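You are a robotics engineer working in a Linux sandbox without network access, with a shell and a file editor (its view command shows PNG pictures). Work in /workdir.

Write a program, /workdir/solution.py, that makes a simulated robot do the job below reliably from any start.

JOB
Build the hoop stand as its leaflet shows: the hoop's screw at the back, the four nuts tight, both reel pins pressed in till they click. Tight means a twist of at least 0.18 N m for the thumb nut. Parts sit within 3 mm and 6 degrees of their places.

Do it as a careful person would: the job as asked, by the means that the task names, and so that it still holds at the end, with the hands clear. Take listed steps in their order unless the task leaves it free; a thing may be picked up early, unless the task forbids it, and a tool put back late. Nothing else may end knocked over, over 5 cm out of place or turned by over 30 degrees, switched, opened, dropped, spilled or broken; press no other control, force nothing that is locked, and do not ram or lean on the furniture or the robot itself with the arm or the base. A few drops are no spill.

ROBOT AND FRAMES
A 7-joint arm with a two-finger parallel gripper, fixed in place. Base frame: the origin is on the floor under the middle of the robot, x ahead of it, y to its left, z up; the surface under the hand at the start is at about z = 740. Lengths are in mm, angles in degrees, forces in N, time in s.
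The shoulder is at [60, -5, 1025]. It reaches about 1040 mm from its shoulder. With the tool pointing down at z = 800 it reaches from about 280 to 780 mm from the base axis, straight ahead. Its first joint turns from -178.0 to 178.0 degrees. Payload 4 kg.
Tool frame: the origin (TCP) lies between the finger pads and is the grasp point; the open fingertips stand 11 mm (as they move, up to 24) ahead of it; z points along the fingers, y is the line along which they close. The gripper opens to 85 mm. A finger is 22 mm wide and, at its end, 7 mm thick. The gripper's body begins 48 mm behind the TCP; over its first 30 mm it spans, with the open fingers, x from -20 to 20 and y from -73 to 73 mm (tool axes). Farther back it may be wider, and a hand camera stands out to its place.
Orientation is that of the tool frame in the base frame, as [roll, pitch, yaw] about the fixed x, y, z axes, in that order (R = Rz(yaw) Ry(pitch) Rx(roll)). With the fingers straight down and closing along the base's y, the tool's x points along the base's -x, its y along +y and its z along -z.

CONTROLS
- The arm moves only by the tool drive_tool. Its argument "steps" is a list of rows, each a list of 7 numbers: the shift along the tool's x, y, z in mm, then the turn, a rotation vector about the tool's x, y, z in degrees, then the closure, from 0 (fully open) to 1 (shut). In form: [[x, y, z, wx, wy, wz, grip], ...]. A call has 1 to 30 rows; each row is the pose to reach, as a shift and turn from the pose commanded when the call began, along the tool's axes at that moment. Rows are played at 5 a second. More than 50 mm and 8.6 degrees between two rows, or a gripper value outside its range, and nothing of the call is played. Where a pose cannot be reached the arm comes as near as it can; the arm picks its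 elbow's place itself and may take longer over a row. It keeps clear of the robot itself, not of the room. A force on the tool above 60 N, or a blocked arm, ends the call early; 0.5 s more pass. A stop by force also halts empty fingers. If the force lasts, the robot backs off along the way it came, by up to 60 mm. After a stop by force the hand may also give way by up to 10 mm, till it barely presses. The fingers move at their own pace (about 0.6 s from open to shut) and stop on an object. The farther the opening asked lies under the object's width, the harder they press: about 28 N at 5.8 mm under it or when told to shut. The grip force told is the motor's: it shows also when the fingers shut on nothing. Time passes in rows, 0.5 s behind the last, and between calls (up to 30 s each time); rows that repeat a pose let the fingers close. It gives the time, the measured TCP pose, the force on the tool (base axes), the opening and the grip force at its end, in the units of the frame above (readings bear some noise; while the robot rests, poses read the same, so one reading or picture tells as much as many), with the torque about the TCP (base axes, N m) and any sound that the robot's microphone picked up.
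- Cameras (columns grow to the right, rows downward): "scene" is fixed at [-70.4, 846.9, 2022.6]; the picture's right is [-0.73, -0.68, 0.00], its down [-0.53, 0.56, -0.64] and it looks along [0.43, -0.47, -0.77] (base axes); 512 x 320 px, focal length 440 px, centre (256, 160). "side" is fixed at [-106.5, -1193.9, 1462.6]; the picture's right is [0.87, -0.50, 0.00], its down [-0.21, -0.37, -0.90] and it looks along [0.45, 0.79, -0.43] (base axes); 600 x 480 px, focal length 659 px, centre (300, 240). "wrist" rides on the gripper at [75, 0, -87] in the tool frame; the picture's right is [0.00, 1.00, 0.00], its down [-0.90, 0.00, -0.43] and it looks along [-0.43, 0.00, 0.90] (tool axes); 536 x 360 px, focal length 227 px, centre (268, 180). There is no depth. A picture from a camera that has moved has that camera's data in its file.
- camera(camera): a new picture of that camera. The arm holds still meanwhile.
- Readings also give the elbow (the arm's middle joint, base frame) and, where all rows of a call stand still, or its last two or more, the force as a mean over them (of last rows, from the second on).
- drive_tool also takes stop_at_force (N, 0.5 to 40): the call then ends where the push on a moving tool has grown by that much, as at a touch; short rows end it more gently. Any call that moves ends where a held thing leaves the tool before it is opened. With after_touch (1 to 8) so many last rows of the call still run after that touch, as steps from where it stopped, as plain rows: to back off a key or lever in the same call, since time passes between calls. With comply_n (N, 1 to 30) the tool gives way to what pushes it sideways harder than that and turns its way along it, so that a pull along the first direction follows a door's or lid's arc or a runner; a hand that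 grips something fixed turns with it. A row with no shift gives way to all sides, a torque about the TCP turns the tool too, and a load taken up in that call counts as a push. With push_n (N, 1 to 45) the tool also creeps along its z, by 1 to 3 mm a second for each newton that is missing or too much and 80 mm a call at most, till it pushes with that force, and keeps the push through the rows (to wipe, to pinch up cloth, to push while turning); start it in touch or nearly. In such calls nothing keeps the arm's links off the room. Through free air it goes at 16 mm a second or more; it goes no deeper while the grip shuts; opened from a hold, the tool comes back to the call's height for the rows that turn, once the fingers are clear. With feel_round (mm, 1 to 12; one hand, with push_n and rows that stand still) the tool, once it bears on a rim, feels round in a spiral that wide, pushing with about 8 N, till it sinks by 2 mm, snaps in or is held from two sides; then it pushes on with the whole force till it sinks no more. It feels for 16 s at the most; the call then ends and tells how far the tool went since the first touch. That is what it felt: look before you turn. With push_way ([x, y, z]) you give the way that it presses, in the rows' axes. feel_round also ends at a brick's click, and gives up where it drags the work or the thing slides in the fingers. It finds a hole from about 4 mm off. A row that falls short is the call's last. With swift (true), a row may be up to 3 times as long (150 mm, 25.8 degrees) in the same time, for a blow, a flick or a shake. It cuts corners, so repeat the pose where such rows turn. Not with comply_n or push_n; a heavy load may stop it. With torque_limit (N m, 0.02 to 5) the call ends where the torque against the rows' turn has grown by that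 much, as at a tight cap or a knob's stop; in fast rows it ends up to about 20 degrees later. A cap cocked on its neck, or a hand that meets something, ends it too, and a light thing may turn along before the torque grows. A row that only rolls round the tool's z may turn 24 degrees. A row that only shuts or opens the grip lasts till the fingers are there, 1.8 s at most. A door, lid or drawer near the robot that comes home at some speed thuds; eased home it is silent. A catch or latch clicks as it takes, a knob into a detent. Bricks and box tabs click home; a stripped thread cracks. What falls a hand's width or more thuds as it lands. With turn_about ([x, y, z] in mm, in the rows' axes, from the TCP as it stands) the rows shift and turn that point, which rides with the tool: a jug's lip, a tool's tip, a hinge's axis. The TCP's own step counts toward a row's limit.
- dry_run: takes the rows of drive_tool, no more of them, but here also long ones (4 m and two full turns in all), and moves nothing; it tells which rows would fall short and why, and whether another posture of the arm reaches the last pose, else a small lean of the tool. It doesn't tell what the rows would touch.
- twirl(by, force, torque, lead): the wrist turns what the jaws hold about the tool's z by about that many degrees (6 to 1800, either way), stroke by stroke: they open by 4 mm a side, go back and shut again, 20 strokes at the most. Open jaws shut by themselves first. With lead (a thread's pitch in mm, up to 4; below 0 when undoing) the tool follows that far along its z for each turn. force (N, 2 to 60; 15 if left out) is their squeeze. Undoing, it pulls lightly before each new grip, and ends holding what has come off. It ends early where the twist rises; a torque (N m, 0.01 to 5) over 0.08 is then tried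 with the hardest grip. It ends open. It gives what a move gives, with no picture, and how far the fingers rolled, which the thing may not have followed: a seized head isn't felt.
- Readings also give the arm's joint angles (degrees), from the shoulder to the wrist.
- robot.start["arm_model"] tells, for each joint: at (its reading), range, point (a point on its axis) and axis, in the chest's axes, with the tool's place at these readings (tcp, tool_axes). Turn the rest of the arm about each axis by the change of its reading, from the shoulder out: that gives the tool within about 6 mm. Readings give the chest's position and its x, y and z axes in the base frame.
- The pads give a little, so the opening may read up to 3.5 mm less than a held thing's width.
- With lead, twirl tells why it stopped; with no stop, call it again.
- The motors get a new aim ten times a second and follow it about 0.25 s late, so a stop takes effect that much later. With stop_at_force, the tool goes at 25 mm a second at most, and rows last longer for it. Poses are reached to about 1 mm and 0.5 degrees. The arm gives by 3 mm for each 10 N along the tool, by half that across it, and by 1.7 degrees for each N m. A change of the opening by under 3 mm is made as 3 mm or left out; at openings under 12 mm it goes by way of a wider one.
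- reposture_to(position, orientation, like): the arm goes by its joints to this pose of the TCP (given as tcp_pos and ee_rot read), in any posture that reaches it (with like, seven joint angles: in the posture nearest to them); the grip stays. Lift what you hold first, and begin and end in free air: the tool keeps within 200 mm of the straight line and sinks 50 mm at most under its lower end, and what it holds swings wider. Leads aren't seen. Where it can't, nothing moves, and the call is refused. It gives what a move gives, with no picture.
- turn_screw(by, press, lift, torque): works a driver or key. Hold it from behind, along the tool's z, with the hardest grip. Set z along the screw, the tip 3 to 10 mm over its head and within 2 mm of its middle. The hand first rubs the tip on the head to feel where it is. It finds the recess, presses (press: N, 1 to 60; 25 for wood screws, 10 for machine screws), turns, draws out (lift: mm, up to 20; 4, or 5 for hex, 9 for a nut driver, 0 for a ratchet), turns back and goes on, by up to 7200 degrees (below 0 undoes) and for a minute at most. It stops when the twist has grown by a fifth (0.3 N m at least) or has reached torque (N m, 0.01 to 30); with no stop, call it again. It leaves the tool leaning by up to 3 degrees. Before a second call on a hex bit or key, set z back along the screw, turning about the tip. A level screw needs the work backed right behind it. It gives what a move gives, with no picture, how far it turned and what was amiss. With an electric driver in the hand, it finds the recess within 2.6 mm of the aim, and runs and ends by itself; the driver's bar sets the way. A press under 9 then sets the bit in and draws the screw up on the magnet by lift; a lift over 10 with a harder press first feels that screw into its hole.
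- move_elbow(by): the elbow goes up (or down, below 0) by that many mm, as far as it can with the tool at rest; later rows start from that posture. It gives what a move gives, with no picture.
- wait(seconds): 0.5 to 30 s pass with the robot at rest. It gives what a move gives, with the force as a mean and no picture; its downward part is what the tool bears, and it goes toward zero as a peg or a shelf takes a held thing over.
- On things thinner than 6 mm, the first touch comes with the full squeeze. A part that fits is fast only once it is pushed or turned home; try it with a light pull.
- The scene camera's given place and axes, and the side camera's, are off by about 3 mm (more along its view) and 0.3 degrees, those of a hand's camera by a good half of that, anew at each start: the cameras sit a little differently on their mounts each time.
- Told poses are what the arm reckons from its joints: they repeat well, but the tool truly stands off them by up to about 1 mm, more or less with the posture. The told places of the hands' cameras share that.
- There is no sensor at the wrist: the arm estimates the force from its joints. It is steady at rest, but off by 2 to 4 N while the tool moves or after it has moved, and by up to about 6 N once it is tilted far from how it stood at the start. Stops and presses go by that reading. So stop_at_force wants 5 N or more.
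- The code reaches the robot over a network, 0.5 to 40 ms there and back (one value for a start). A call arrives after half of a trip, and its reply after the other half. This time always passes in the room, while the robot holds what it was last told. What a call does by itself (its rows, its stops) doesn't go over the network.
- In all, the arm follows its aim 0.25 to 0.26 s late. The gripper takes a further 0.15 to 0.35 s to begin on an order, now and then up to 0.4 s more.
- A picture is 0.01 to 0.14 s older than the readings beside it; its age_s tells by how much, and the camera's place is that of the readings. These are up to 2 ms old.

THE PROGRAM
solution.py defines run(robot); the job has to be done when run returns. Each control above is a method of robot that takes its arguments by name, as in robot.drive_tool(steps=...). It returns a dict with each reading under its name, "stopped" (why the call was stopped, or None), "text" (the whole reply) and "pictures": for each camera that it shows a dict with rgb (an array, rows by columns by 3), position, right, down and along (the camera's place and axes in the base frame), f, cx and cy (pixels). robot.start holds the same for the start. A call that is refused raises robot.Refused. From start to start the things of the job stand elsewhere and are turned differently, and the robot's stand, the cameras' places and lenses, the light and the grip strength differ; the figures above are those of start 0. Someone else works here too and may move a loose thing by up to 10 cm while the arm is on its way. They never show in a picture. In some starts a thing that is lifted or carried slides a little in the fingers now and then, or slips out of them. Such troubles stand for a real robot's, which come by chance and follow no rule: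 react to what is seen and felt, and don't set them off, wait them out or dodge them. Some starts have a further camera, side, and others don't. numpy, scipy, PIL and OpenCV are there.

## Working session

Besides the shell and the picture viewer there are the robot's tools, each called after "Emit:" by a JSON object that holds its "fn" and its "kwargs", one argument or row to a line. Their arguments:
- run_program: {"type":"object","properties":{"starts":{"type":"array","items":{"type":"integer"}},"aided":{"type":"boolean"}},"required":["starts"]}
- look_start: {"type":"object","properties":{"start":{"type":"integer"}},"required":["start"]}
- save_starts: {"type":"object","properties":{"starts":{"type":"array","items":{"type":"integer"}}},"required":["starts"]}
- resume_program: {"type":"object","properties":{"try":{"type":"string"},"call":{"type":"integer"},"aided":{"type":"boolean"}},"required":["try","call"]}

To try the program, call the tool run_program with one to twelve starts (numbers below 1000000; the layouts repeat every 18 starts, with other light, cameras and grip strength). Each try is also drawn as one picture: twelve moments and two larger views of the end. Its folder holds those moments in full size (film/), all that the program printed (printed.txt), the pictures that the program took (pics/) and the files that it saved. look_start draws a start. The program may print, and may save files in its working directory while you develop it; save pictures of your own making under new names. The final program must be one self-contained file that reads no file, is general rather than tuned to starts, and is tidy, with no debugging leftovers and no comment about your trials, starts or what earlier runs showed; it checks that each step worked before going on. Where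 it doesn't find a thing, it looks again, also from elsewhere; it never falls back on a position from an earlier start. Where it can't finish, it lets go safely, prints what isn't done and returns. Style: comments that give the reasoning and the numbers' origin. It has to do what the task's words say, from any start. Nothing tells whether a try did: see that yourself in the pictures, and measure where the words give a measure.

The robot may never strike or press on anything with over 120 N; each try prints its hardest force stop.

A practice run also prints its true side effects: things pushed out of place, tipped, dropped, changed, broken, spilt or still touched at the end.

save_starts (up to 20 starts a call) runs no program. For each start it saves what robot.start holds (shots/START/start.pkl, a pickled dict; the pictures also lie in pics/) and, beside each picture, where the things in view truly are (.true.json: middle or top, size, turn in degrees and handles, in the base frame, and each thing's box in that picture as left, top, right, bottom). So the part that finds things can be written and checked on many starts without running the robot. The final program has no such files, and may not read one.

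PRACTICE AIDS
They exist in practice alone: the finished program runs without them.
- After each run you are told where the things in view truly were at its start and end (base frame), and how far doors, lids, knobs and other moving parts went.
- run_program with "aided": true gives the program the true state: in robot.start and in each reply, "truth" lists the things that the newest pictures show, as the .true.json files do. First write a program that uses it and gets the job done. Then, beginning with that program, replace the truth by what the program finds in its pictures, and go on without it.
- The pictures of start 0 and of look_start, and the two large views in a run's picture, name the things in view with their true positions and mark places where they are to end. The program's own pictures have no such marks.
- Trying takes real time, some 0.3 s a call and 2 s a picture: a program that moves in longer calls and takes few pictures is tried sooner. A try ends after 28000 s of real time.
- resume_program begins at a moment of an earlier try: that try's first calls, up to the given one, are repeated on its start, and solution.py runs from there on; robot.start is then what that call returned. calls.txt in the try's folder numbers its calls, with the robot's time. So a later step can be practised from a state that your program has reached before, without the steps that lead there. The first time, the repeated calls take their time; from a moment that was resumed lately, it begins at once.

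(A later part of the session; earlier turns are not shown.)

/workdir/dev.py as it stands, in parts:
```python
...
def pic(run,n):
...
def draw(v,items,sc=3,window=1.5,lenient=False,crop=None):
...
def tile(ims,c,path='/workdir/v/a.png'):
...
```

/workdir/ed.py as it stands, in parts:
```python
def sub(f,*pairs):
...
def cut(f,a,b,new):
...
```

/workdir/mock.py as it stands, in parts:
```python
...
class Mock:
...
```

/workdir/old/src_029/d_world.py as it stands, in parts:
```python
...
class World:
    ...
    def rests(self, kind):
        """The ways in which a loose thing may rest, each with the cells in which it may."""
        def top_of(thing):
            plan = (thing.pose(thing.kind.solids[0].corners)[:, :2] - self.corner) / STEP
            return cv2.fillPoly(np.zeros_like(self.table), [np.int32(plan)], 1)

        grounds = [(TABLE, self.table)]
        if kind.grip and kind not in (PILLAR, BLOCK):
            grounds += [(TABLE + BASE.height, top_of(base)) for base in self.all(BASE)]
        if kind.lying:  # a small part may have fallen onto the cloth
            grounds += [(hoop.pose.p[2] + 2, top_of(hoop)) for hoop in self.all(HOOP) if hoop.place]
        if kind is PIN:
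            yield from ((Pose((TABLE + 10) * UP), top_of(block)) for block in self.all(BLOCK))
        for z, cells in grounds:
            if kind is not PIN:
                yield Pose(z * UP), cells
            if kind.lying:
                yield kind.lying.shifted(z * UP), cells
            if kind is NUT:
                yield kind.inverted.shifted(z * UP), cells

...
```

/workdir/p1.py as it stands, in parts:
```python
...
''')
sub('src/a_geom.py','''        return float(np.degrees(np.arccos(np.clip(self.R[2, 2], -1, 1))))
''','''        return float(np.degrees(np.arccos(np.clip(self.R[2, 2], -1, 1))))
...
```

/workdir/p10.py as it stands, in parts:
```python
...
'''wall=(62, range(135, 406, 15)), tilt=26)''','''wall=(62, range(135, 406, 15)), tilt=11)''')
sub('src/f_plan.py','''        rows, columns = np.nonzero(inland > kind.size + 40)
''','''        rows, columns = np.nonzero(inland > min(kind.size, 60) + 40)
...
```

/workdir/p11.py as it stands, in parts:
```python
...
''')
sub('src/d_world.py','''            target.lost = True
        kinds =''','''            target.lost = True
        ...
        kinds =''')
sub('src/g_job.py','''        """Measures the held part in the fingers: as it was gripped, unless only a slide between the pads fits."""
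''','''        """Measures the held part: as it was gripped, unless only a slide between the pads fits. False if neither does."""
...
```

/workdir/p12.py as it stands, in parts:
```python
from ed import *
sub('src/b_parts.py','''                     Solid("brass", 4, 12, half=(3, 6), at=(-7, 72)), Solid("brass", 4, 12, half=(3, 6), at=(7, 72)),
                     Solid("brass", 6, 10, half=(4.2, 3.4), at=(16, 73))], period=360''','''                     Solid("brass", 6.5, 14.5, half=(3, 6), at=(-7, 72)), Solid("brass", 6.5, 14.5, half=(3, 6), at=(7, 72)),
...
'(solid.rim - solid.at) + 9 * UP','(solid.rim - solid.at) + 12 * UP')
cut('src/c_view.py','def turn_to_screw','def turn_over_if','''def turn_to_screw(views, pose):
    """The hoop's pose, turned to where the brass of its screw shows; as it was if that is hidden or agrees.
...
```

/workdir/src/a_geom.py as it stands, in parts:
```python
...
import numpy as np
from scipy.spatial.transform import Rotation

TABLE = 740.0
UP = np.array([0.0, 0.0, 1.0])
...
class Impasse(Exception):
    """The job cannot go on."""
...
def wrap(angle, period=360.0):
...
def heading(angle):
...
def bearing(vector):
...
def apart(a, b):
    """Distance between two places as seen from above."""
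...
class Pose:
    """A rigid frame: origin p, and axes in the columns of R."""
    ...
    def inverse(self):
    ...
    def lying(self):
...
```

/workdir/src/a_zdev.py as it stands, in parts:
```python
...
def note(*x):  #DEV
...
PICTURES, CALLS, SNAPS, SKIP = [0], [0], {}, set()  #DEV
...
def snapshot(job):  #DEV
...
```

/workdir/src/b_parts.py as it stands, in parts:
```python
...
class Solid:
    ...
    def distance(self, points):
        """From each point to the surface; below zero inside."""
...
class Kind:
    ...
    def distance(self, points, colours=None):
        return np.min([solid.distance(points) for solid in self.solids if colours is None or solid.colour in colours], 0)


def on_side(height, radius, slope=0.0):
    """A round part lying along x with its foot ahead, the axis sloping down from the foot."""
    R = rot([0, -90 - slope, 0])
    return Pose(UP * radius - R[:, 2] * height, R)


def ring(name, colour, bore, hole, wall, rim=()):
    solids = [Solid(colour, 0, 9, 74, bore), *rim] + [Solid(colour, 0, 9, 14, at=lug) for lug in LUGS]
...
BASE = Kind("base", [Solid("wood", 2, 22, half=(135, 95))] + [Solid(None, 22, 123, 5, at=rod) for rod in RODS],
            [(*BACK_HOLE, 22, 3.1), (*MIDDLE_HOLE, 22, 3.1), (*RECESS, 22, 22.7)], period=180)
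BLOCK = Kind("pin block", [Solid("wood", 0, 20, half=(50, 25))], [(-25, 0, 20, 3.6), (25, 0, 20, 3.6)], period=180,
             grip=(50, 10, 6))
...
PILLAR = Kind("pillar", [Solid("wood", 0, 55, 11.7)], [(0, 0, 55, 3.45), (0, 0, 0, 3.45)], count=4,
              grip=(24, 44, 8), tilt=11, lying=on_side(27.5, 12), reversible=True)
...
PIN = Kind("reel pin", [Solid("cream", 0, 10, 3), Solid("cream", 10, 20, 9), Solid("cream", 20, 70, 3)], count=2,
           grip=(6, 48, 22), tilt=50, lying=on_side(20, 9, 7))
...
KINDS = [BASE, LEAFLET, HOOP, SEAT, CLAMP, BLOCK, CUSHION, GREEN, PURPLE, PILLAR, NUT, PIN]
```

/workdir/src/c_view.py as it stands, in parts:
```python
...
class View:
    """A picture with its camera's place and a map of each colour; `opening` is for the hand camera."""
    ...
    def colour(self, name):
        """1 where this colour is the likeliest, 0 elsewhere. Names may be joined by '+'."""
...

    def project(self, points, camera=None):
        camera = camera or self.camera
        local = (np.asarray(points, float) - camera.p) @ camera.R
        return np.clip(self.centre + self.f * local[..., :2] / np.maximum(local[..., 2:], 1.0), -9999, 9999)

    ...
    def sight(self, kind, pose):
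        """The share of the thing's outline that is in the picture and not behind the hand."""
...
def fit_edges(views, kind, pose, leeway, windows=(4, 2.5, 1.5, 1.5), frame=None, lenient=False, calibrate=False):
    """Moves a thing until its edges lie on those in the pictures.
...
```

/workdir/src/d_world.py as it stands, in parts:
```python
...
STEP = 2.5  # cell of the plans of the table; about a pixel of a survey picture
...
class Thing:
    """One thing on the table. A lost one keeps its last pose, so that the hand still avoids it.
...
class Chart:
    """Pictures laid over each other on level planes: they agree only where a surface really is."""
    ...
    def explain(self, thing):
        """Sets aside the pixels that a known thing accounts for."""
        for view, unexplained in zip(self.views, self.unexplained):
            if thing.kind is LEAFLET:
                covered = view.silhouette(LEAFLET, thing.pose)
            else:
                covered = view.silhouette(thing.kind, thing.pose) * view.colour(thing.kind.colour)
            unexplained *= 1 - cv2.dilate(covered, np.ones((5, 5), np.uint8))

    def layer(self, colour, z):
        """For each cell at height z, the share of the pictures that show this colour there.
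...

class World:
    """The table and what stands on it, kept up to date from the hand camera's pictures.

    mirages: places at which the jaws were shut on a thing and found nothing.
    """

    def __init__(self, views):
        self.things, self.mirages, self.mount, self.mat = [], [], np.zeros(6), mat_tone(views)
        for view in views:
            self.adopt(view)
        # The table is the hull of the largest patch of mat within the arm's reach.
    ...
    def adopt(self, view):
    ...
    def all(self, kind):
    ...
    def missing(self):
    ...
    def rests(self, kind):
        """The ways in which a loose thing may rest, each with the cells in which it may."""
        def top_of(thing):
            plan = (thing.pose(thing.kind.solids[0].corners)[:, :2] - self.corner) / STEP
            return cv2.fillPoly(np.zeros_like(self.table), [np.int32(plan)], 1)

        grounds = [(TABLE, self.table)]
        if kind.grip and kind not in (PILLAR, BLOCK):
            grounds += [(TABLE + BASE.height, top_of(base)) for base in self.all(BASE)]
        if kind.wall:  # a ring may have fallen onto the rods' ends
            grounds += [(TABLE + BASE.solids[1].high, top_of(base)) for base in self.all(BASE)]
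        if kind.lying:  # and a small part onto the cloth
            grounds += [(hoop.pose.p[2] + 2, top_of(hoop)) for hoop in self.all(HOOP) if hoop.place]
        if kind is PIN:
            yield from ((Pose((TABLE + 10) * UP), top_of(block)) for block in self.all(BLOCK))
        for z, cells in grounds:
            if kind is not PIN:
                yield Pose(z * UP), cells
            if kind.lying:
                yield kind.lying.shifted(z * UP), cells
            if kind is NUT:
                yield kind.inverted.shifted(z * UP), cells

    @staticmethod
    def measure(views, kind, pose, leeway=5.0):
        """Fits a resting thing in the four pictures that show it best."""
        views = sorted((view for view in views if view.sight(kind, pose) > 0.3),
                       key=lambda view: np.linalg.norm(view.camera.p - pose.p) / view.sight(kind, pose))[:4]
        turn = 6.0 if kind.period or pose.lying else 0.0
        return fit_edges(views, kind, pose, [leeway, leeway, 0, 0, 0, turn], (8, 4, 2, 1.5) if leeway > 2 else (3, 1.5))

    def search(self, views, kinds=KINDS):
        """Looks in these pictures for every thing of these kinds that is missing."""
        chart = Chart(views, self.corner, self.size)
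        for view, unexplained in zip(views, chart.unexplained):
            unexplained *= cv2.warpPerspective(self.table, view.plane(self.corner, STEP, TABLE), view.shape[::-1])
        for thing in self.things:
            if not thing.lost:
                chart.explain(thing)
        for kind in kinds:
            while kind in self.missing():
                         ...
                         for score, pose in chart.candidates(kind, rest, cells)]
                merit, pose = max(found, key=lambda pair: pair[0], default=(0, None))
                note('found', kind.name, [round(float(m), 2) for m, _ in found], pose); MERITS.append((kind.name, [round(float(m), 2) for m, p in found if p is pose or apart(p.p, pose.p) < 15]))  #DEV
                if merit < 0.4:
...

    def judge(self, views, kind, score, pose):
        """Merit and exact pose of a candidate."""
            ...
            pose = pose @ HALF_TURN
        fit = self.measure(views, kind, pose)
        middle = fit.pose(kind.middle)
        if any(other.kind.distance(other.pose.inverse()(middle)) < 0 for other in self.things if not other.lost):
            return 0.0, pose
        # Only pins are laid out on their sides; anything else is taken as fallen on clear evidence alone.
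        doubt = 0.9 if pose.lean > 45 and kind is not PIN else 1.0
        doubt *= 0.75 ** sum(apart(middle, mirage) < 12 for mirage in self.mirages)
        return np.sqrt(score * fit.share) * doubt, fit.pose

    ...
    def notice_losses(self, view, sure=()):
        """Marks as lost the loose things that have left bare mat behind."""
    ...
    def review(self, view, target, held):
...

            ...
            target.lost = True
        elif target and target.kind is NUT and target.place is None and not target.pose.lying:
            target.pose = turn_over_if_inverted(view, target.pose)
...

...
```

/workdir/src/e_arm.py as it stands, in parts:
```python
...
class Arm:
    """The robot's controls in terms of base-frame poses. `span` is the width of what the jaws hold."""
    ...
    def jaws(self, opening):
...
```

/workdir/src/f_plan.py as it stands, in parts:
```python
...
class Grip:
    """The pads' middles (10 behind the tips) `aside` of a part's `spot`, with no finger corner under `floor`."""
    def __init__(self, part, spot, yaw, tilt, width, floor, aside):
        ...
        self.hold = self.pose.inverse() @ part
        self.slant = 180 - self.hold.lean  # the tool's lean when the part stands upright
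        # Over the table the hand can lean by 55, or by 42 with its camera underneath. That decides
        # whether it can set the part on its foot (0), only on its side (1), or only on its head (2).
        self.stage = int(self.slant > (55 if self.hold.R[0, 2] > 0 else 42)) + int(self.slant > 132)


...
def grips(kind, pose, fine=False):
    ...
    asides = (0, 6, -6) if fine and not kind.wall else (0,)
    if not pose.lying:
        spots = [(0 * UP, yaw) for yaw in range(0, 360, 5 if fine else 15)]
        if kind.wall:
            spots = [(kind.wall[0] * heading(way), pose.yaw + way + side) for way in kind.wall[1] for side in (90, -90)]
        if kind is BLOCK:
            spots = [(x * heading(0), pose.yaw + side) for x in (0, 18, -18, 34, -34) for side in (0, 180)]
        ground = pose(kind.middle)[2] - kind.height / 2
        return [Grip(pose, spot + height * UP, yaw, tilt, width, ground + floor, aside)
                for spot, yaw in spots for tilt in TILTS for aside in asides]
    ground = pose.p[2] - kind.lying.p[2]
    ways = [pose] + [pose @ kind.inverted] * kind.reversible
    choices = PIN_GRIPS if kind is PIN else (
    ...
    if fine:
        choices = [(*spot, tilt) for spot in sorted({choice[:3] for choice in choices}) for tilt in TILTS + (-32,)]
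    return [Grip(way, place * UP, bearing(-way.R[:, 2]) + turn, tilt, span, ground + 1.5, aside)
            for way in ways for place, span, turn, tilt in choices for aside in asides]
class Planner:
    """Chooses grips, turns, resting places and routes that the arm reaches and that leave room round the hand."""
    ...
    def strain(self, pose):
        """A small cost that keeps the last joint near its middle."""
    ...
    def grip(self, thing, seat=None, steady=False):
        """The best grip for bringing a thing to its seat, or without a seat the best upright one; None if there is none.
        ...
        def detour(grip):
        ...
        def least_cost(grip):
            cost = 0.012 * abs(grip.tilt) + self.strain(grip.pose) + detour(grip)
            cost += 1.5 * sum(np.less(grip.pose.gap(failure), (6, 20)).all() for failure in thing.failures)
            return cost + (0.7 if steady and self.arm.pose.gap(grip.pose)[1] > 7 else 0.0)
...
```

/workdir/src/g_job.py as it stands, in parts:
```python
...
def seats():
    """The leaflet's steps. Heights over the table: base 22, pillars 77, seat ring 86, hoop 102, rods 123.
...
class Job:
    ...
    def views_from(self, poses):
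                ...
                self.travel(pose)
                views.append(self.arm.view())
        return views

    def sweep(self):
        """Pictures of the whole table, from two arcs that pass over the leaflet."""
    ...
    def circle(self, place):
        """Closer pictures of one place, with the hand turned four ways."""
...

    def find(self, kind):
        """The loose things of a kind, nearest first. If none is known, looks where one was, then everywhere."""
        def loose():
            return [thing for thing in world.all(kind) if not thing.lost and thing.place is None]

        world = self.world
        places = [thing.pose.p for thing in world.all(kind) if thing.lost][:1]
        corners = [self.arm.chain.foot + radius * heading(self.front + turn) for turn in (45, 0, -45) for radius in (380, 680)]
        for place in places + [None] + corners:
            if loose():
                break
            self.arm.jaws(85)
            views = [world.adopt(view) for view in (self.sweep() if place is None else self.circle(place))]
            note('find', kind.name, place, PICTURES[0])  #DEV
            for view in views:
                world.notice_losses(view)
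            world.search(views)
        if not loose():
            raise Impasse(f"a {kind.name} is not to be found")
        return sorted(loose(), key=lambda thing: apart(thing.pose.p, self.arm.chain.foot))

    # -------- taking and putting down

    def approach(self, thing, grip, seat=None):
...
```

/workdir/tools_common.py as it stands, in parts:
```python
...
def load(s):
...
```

View /workdir/v/a.png

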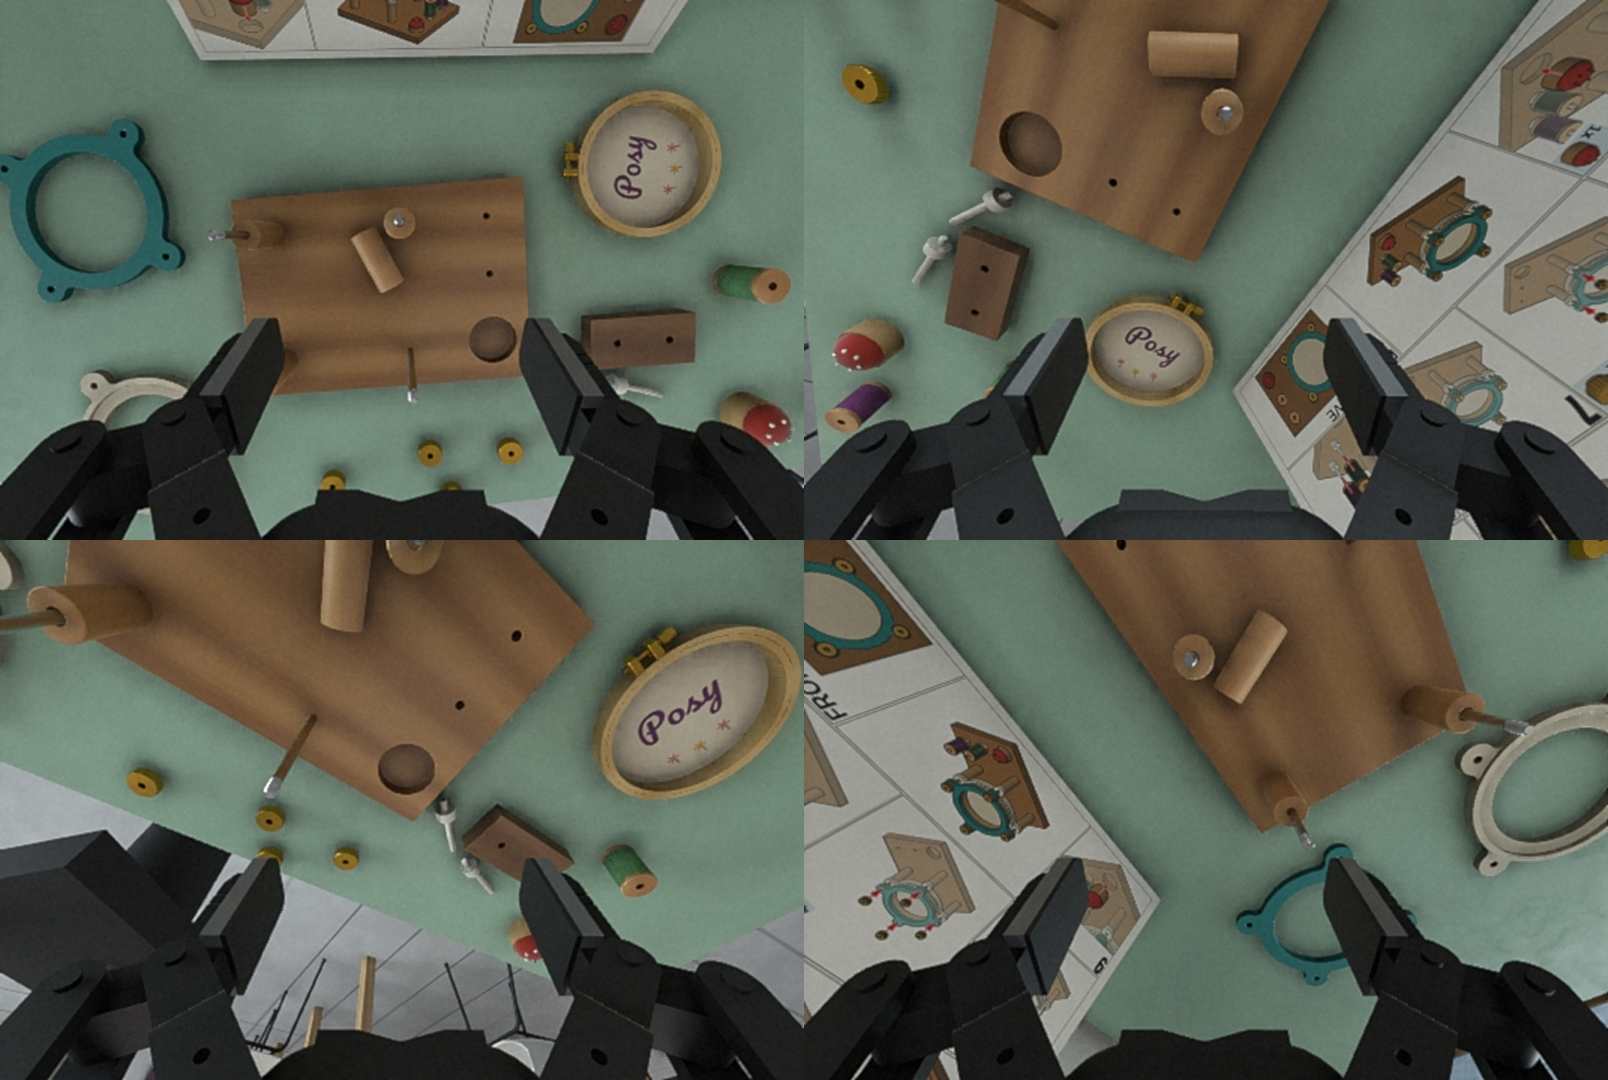

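```bash
cd /workdir && cat > p13.py <<'E'
from ed import *
sub('src/a_geom.py','from scipy.spatial.transform import Rotation','from scipy.ndimage import map_coordinates\nfrom scipy.spatial.transform import Rotation')
sub('src/b_parts.py','''        return np.min([solid.distance(points) for solid in self.solids if colours is None or solid.colour in colours], 0)
''','''        return np.min([solid.distance(points) for solid in self.solids if colours is None or solid.colour in colours], 0)

    def ground(self, pose):
        """Height of its lowest point in this pose."""
        return pose(self.points)[:, 2].min()

    def raised(self, pose):
        """Whether it rests on something as high as the base, and so is not seen against the mat."""
        return self.ground(pose) > TABLE + 15
''')
sub('src/c_view.py','''    def project(self, points, camera=None):''','''    def paler(self, region):
        """1 where the picture is over 12 % brighter than most of the region's pixels round about."""
        level = self.tone[..., 2]
        filled = np.where(region > 0, level, np.median(level[region > 0]))
        return np.float32(level > cv2.medianBlur(np.uint8(40 * filled + 0.5), 81) / 40 + 0.12)

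    def project(self, points, camera=None):''')
sub('src/d_world.py','''            unexplained *= 1 - cv2.dilate(covered, np.ones((5, 5), np.uint8))
''','''            explained = cv2.dilate(covered, np.ones((5, 5), np.uint8))
            if thing.kind is BASE and covered.any():  # a wooden part that fell on it is paler than the board
                explained *= 1 - view.paler(covered)
            unexplained *= 1 - explained
''','''

class World:''','''
    def guesses(self, kind):
        """Like candidates, but at any height and lean, for a thing that has fallen onto others.

        Random poses through the cells that show its colour are scored; the best are varied less and less.
        """
        def seen(volume, points, places, turns):
            cells = (points @ turns.swapaxes(1, 2) + places[:, None] - np.r_[self.corner, TABLE]) / [STEP, STEP, 2 * STEP]
            return map_coordinates(volume, cells.T[::-1], order=1).mean(0)

        def score(places, turns):
            within = np.mean([seen(volumes[colour], inside[colour], places, turns) for colour in kind.colours], 0)
            return (within - 0.7 * seen(whole, outside, places, turns)) * (turns[:, 2, 2] > (0.3 if kind.wall else -2))

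        dice = np.random.default_rng(0)
        volumes = {colour: np.array([self.layer(colour, TABLE + 2 * STEP * k) for k in range(32)]) for colour in kind.colours}
        whole = np.sum(list(volumes.values()), 0)
        cells = np.r_[self.corner, TABLE] + np.argwhere(whole > 0.7)[:, ::-1] * [STEP, STEP, 2 * STEP]
        if not len(cells):
            return
        points = dice.uniform(kind.points.min(0) - 8, kind.points.max(0) + 8, (30000, 3))
        inside = {colour: points[kind.distance(points, [colour]) < 0][:80] for colour in kind.colours}
        outside = points[np.abs(kind.distance(points) - 5.5) < 2.5][:120]
        turns = Rotation.random(12000, dice).as_matrix()
        body = dice.choice(np.vstack(list(inside.values())), len(turns))
        places = dice.choice(cells, len(turns)) - np.einsum("nij,nj->ni", turns, body - kind.middle)
        inside, outside = {colour: points - kind.middle for colour, points in inside.items()}, outside - kind.middle
        best = np.argsort(-score(places, turns))[:40]
        for spread in np.geomspace(12, 1, 14):
            places, turns = np.repeat(places[best], 30, 0), np.repeat(turns[best], 30, 0)
            steps = dice.normal(0, spread, (len(places), 6)) * (np.arange(len(places)) % 30 > 0)[:, None]
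            places, turns = places + 0.6 * steps[:, :3], Rotation.from_rotvec(steps[:, 3:] / kind.size).as_matrix() @ turns
            scores = score(places, turns)
            best = scores.reshape(-1, 30).argmax(1) + np.arange(0, len(scores), 30)
        for k in sorted(best, key=lambda k: -scores[k])[:6]:
            if scores[k] > 0.2:
                yield scores[k], Pose(places[k], turns[k]) @ Pose(-kind.middle)


class World:''',
'''        if kind.grip and kind not in (PILLAR, BLOCK):
''','''        if kind.grip and kind is not BLOCK:
''','''        if kind.wall:  # a ring may have fallen onto the rods' ends
            grounds += [(TABLE + BASE.solids[1].high, top_of(base)) for base in self.all(BASE)]
        if kind.lying:  # and a small part onto the cloth
''','''        if kind.lying:  # a small part may have fallen onto the cloth
''')
cut('src/d_world.py','    @staticmethod\n    def measure','        """Looks in these','''    @staticmethod
    def measure(views, kind, pose, free):
        """Fits a resting thing in the four pictures that show it best; if free, its height and lean too."""
        views = sorted((view for view in views if view.sight(kind, pose) > 0.3),
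                       key=lambda view: np.linalg.norm(view.camera.p - pose.p) / view.sight(kind, pose))[:4]
        leeway = [5, 5, 5 * free, 6 * free, 6 * free, 6 * bool(free or kind.period or pose.lying)]
        return fit_edges(views, kind, pose, leeway, (8, 4, 2, 1.5), lenient=free or kind.raised(pose))

    def search(self, views, kinds=KINDS, fallen=None):
''')
sub('src/d_world.py','''        """Looks in these pictures for every thing of these kinds that is missing."""''',
'''        """Looks in these pictures for every missing thing of these kinds; for those of the `fallen` kind in any pose."""''',
'''                merit, pose = max(found''','''                if kind is fallen and kind.grip:
                    found += [self.judge(views, kind, score, pose, free=True) for score, pose in chart.guesses(kind)]
                merit, pose = max(found''',
'def judge(self, views, kind, score, pose):','def judge(self, views, kind, score, pose, free=False):',
'fit = self.measure(views, kind, pose)','fit = self.measure(views, kind, pose, free)',
'''        if any(other.kind.distance(other.pose.inverse()(middle)) < 0 for other in self.things if not other.lost):
''','''        if any(other.kind.distance(other.pose.inverse()(middle), other.kind.colours) < 0
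               for other in self.things if not other.lost):
''','''        doubt = 0.9 if pose.lean > 45 and kind is not PIN else 1.0
''','''        doubt = 0.85 if free else 0.9 if pose.lean > 45 and kind is not PIN else 1.0
''','''        turn = 6.0 if kind.period or pose.lying else 0.0
        fit = fit_edges([view], kind, pose, [1.5, 1.5, 0, 0, 0, turn / 4], (3, 2, 1.5))
        wide = fit_edges([view], kind, pose, [5, 5, 0, 0, 0, turn], (10, 5, 2.5, 1.5))
''','''        turn, lenient = 6.0 if kind.period or pose.lying else 0.0, thing.place is None and kind.raised(pose)
        fit = fit_edges([view], kind, pose, [1.5, 1.5, 0, 0, 0, turn / 4], (3, 2, 1.5), lenient=lenient)
        wide = fit_edges([view], kind, pose, [5, 5, 0, 0, 0, turn], (10, 5, 2.5, 1.5), lenient=lenient)
''',
'''target.place is None and not target.pose.lying:''','''target.place is None and abs(wrap(target.pose.lean, 180)) < 10:''')
sub('src/f_plan.py','''    if not pose.lying:
        spots''','''    if kind.wall or not pose.lying:
        spots''','''            spots = [(kind.wall[0] * heading(way), pose.yaw + way + side) for way in kind.wall[1] for side in (90, -90)]
''','''            spots = [(kind.wall[0] * way, bearing(pose.R @ way) + side) for way in heading(kind.wall[1]) for side in (90, -90)]
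''','''        ground = pose(kind.middle)[2] - kind.height / 2
        return [Grip(pose, spot + height * UP, yaw, tilt, width, ground + floor, aside)
                for spot, yaw in spots for tilt in TILTS for aside in asides]
    ground = pose.p[2] - kind.lying.p[2]
''','''        return [Grip(pose, spot + height * UP, yaw, tilt, width, pose([spot, spot + kind.height * UP])[:, 2].min() + floor, aside)
                for spot, yaw in spots for tilt in TILTS for aside in asides]
''','tilt, span, ground + 1.5, aside)','tilt, span, kind.ground(pose) + 1.5, aside)',
'''        self.slant = 180 - self.hold.lean  # the tool's lean when the part stands upright
''','''        self.slant = 180 - self.hold.lean  # the tool's lean when the part stands upright
        self.skew = abs(wrap(np.degrees(np.arcsin(self.hold.R[1, 2] * 0.999)), 90))  # between the pads and the part's faces
''','''            cost = 0.012 * abs(grip.tilt) + self.strain(grip.pose) + detour(grip)
''','''            cost = 0.012 * abs(grip.tilt) + 0.15 * max(grip.skew - 8, 0) + self.strain(grip.pose) + detour(grip)
''')
cut('src/g_job.py','    def find(self','    # -------- taking','''    def find(self, kind):
        """The loose things of a kind: any that fell onto the stand, then the nearest.

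        If one is missing, it looks where that was, then at the whole table, then closely at each part of it.
        """
        world, foot = self.world, self.arm.chain.foot
        places = [thing.pose.p for thing in world.all(kind) if thing.lost][:1]
        corners = [foot + radius * heading(self.front + turn) for turn in (45, 0, -45) for radius in (380, 680)]
        for place in places + [None] + corners:
            if kind not in world.missing():
                break
            self.arm.jaws(85)
            views = [world.adopt(view) for view in (self.sweep() if place is None else self.circle(place))]
            note('find', kind.name, place, PICTURES[0], len(views))  #DEV
            for view in views:
                world.notice_losses(view)
            world.search(views, fallen=kind)
        loose = [thing for thing in world.all(kind) if not thing.lost and thing.place is None]
        if not loose:
            raise Impasse(f"a {kind.name} is not to be found")
        return sorted(loose, key=lambda thing: (not kind.raised(thing.pose), apart(thing.pose.p, foot)))

''')
sub('src/g_job.py','''                views.append(self.arm.view())
''','''                views.append(self.arm.view())
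                if self.world: snapshot(self)  #DEV
''')
E
python p13.py && cat > fp.py <<'E'
from lk import *
def world(run,n):
    S=pickle.load(open(run+'/snaps.pkl','rb')); S=S[max(k for k in S if k<=n)]; K={k.name:k for k in KINDS}
    W=World([wv(run,i,85) for i in range(1,9)]); W.mount=S['mount']; W.mat=S['mat']
    for k,p,R,lost,placed in S['things']:
        t=Thing(K[k],Pose(p,R)); t.lost=lost; t.place=Pose([0,0,0]) if placed else None; W.things.append(t)
    return W
def wv(run,n,w=85):
    f=sorted(glob.glob(run+'/pics/*_wrist.json'),key=lambda x:int(os.path.basename(x).split('_')[0])); f=[x for x in f if not os.path.basename(x).startswith('000')][n-1]
    return View(pic(run,int(os.path.basename(f).split('_')[0])),w,False)
if __name__=='__main__':
    run='runs/030_start254'; W=world(run,25); V=[W.adopt(wv(run,n)) for n in (26,27,28,29)]
    ch=Chart(V,W.corner,W.size)
    for t in W.things:
        if not t.lost: ch.explain(t)
    t0=time.time(); W.search(V,fallen=PILLAR); print(time.time()-t0)
    th=[t for t in W.all(PILLAR) if t.place is None][0]; print(th.middle)
    ims=[]
    for v,u in zip(V,ch.unexplained):
        im=draw(v,[(PILLAR,th.pose)],sc=1.5,lenient=True); m=cv2.resize(u*v.colour('wood'),None,fx=1.5,fy=1.5,interpolation=cv2.INTER_NEAREST)>0; im[m]=im[m]*[.6,.6,1]+[0,0,90]; ims.append(im)
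    tile(ims,2)
    import mock
    r=mock.Mock(2); r.start=pickle.load(open('shots/2/start.pkl','rb')); P=Planner(Arm(r),W); g=P.grip(th,seats()[3]); print(g and (g.pose.p,g.tilt,g.width,g.opening,g.crowding,g.slant))
E
OMP_NUM_THREADS=1 python fp.py
```

```text
0 found pillar [0.21, 0.26, 0.18, 0.0, 0.0, 0.0, 0.39, 0.4, 0.3, 0.74, 0.35, 0.25, 0.77, 0.54, 0.59, 0.76, 0.75, 0.0] <549.9 420.7 772.4 y155.8 l90.0>
1.7144322395324707
[538.64 395.6  772.43]
None
```

View /workdir/v/a.png

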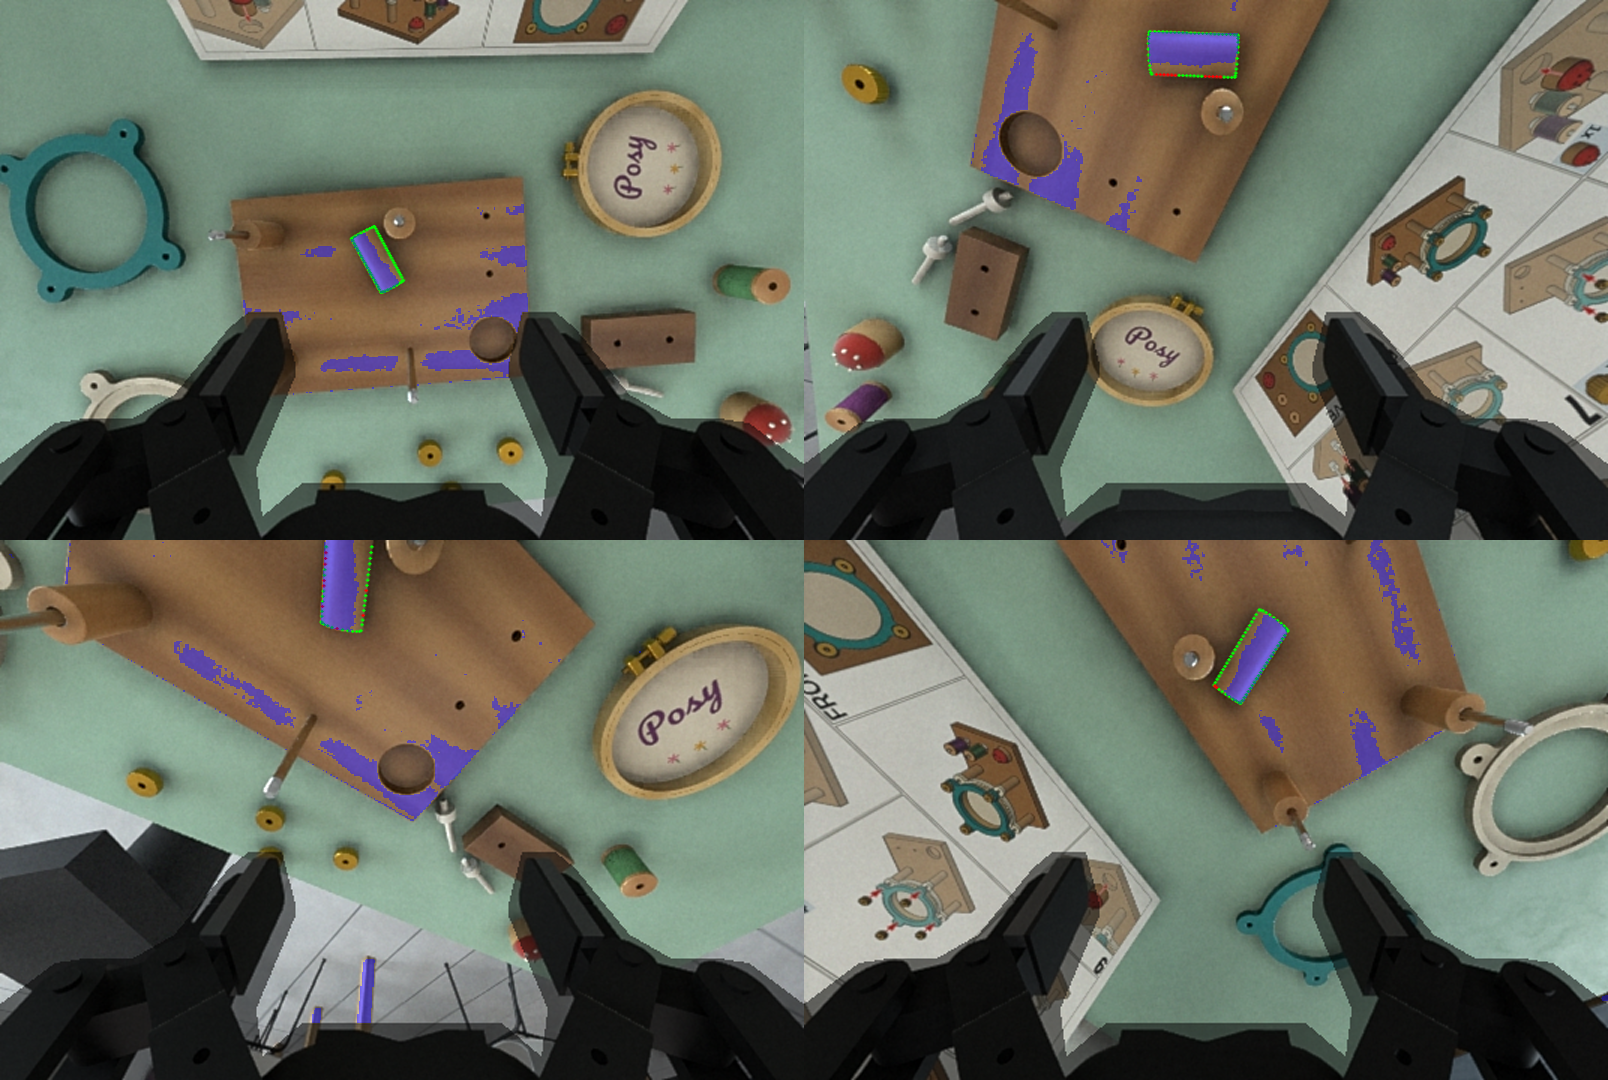

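```bash
cd /workdir; ls; wc -l src/*; cat mk.sh; ls old | tail -5
```

```text
bl.py
bl2.py
cf.py
dev.py
ed.py
elib.py
fp.py
gs.py
hl.py
hy.py
hy2.py
hy3.py
hy4.py
hy5.py
last.sh
lk.py
lk2.py
mk.sh
mock.py
mock2.py
mock3.py
mont.py
nutfit.py
nv.py
nv2.py
nv3.py
old
p1.py
p10.py
p11.py
p12.py
p13.py
p2.py
p3.py
p4.py
p5.py
p6.py
p7.py
p8.py
p9.py
pics
pins.py
pins2.py
pins3.py
pins4.py
pins5.py
rg.py
runs
shots
sl.py
slips.py
solution.py
src
st.sh
start0
t1.py
t2.py
t3.py
tools_common.py
v
zf.py
  104 src/a_geom.py
   20 src/a_zdev.py
  144 src/b_parts.py
  242 src/c_view.py
  316 src/d_world.py
  179 src/e_arm.py
  257 src/f_plan.py
  506 src/g_job.py
 1768 total
#!/bin/bash
# mk.sh final | mk.sh 'python set expr for SKIP'
cd /workdir
if [ "$1" = final ]; then cat src/*.py | grep -v '#DEV$' > solution.py
else cat src/*.py > solution.py; echo "SKIP.update(${1:-()})" >> solution.py; fi
python -c "import ast;ast.parse(open('solution.py').read())" && wc -l solution.py
t3.py
t4.py
t5.py
t6.py
t7.py
```

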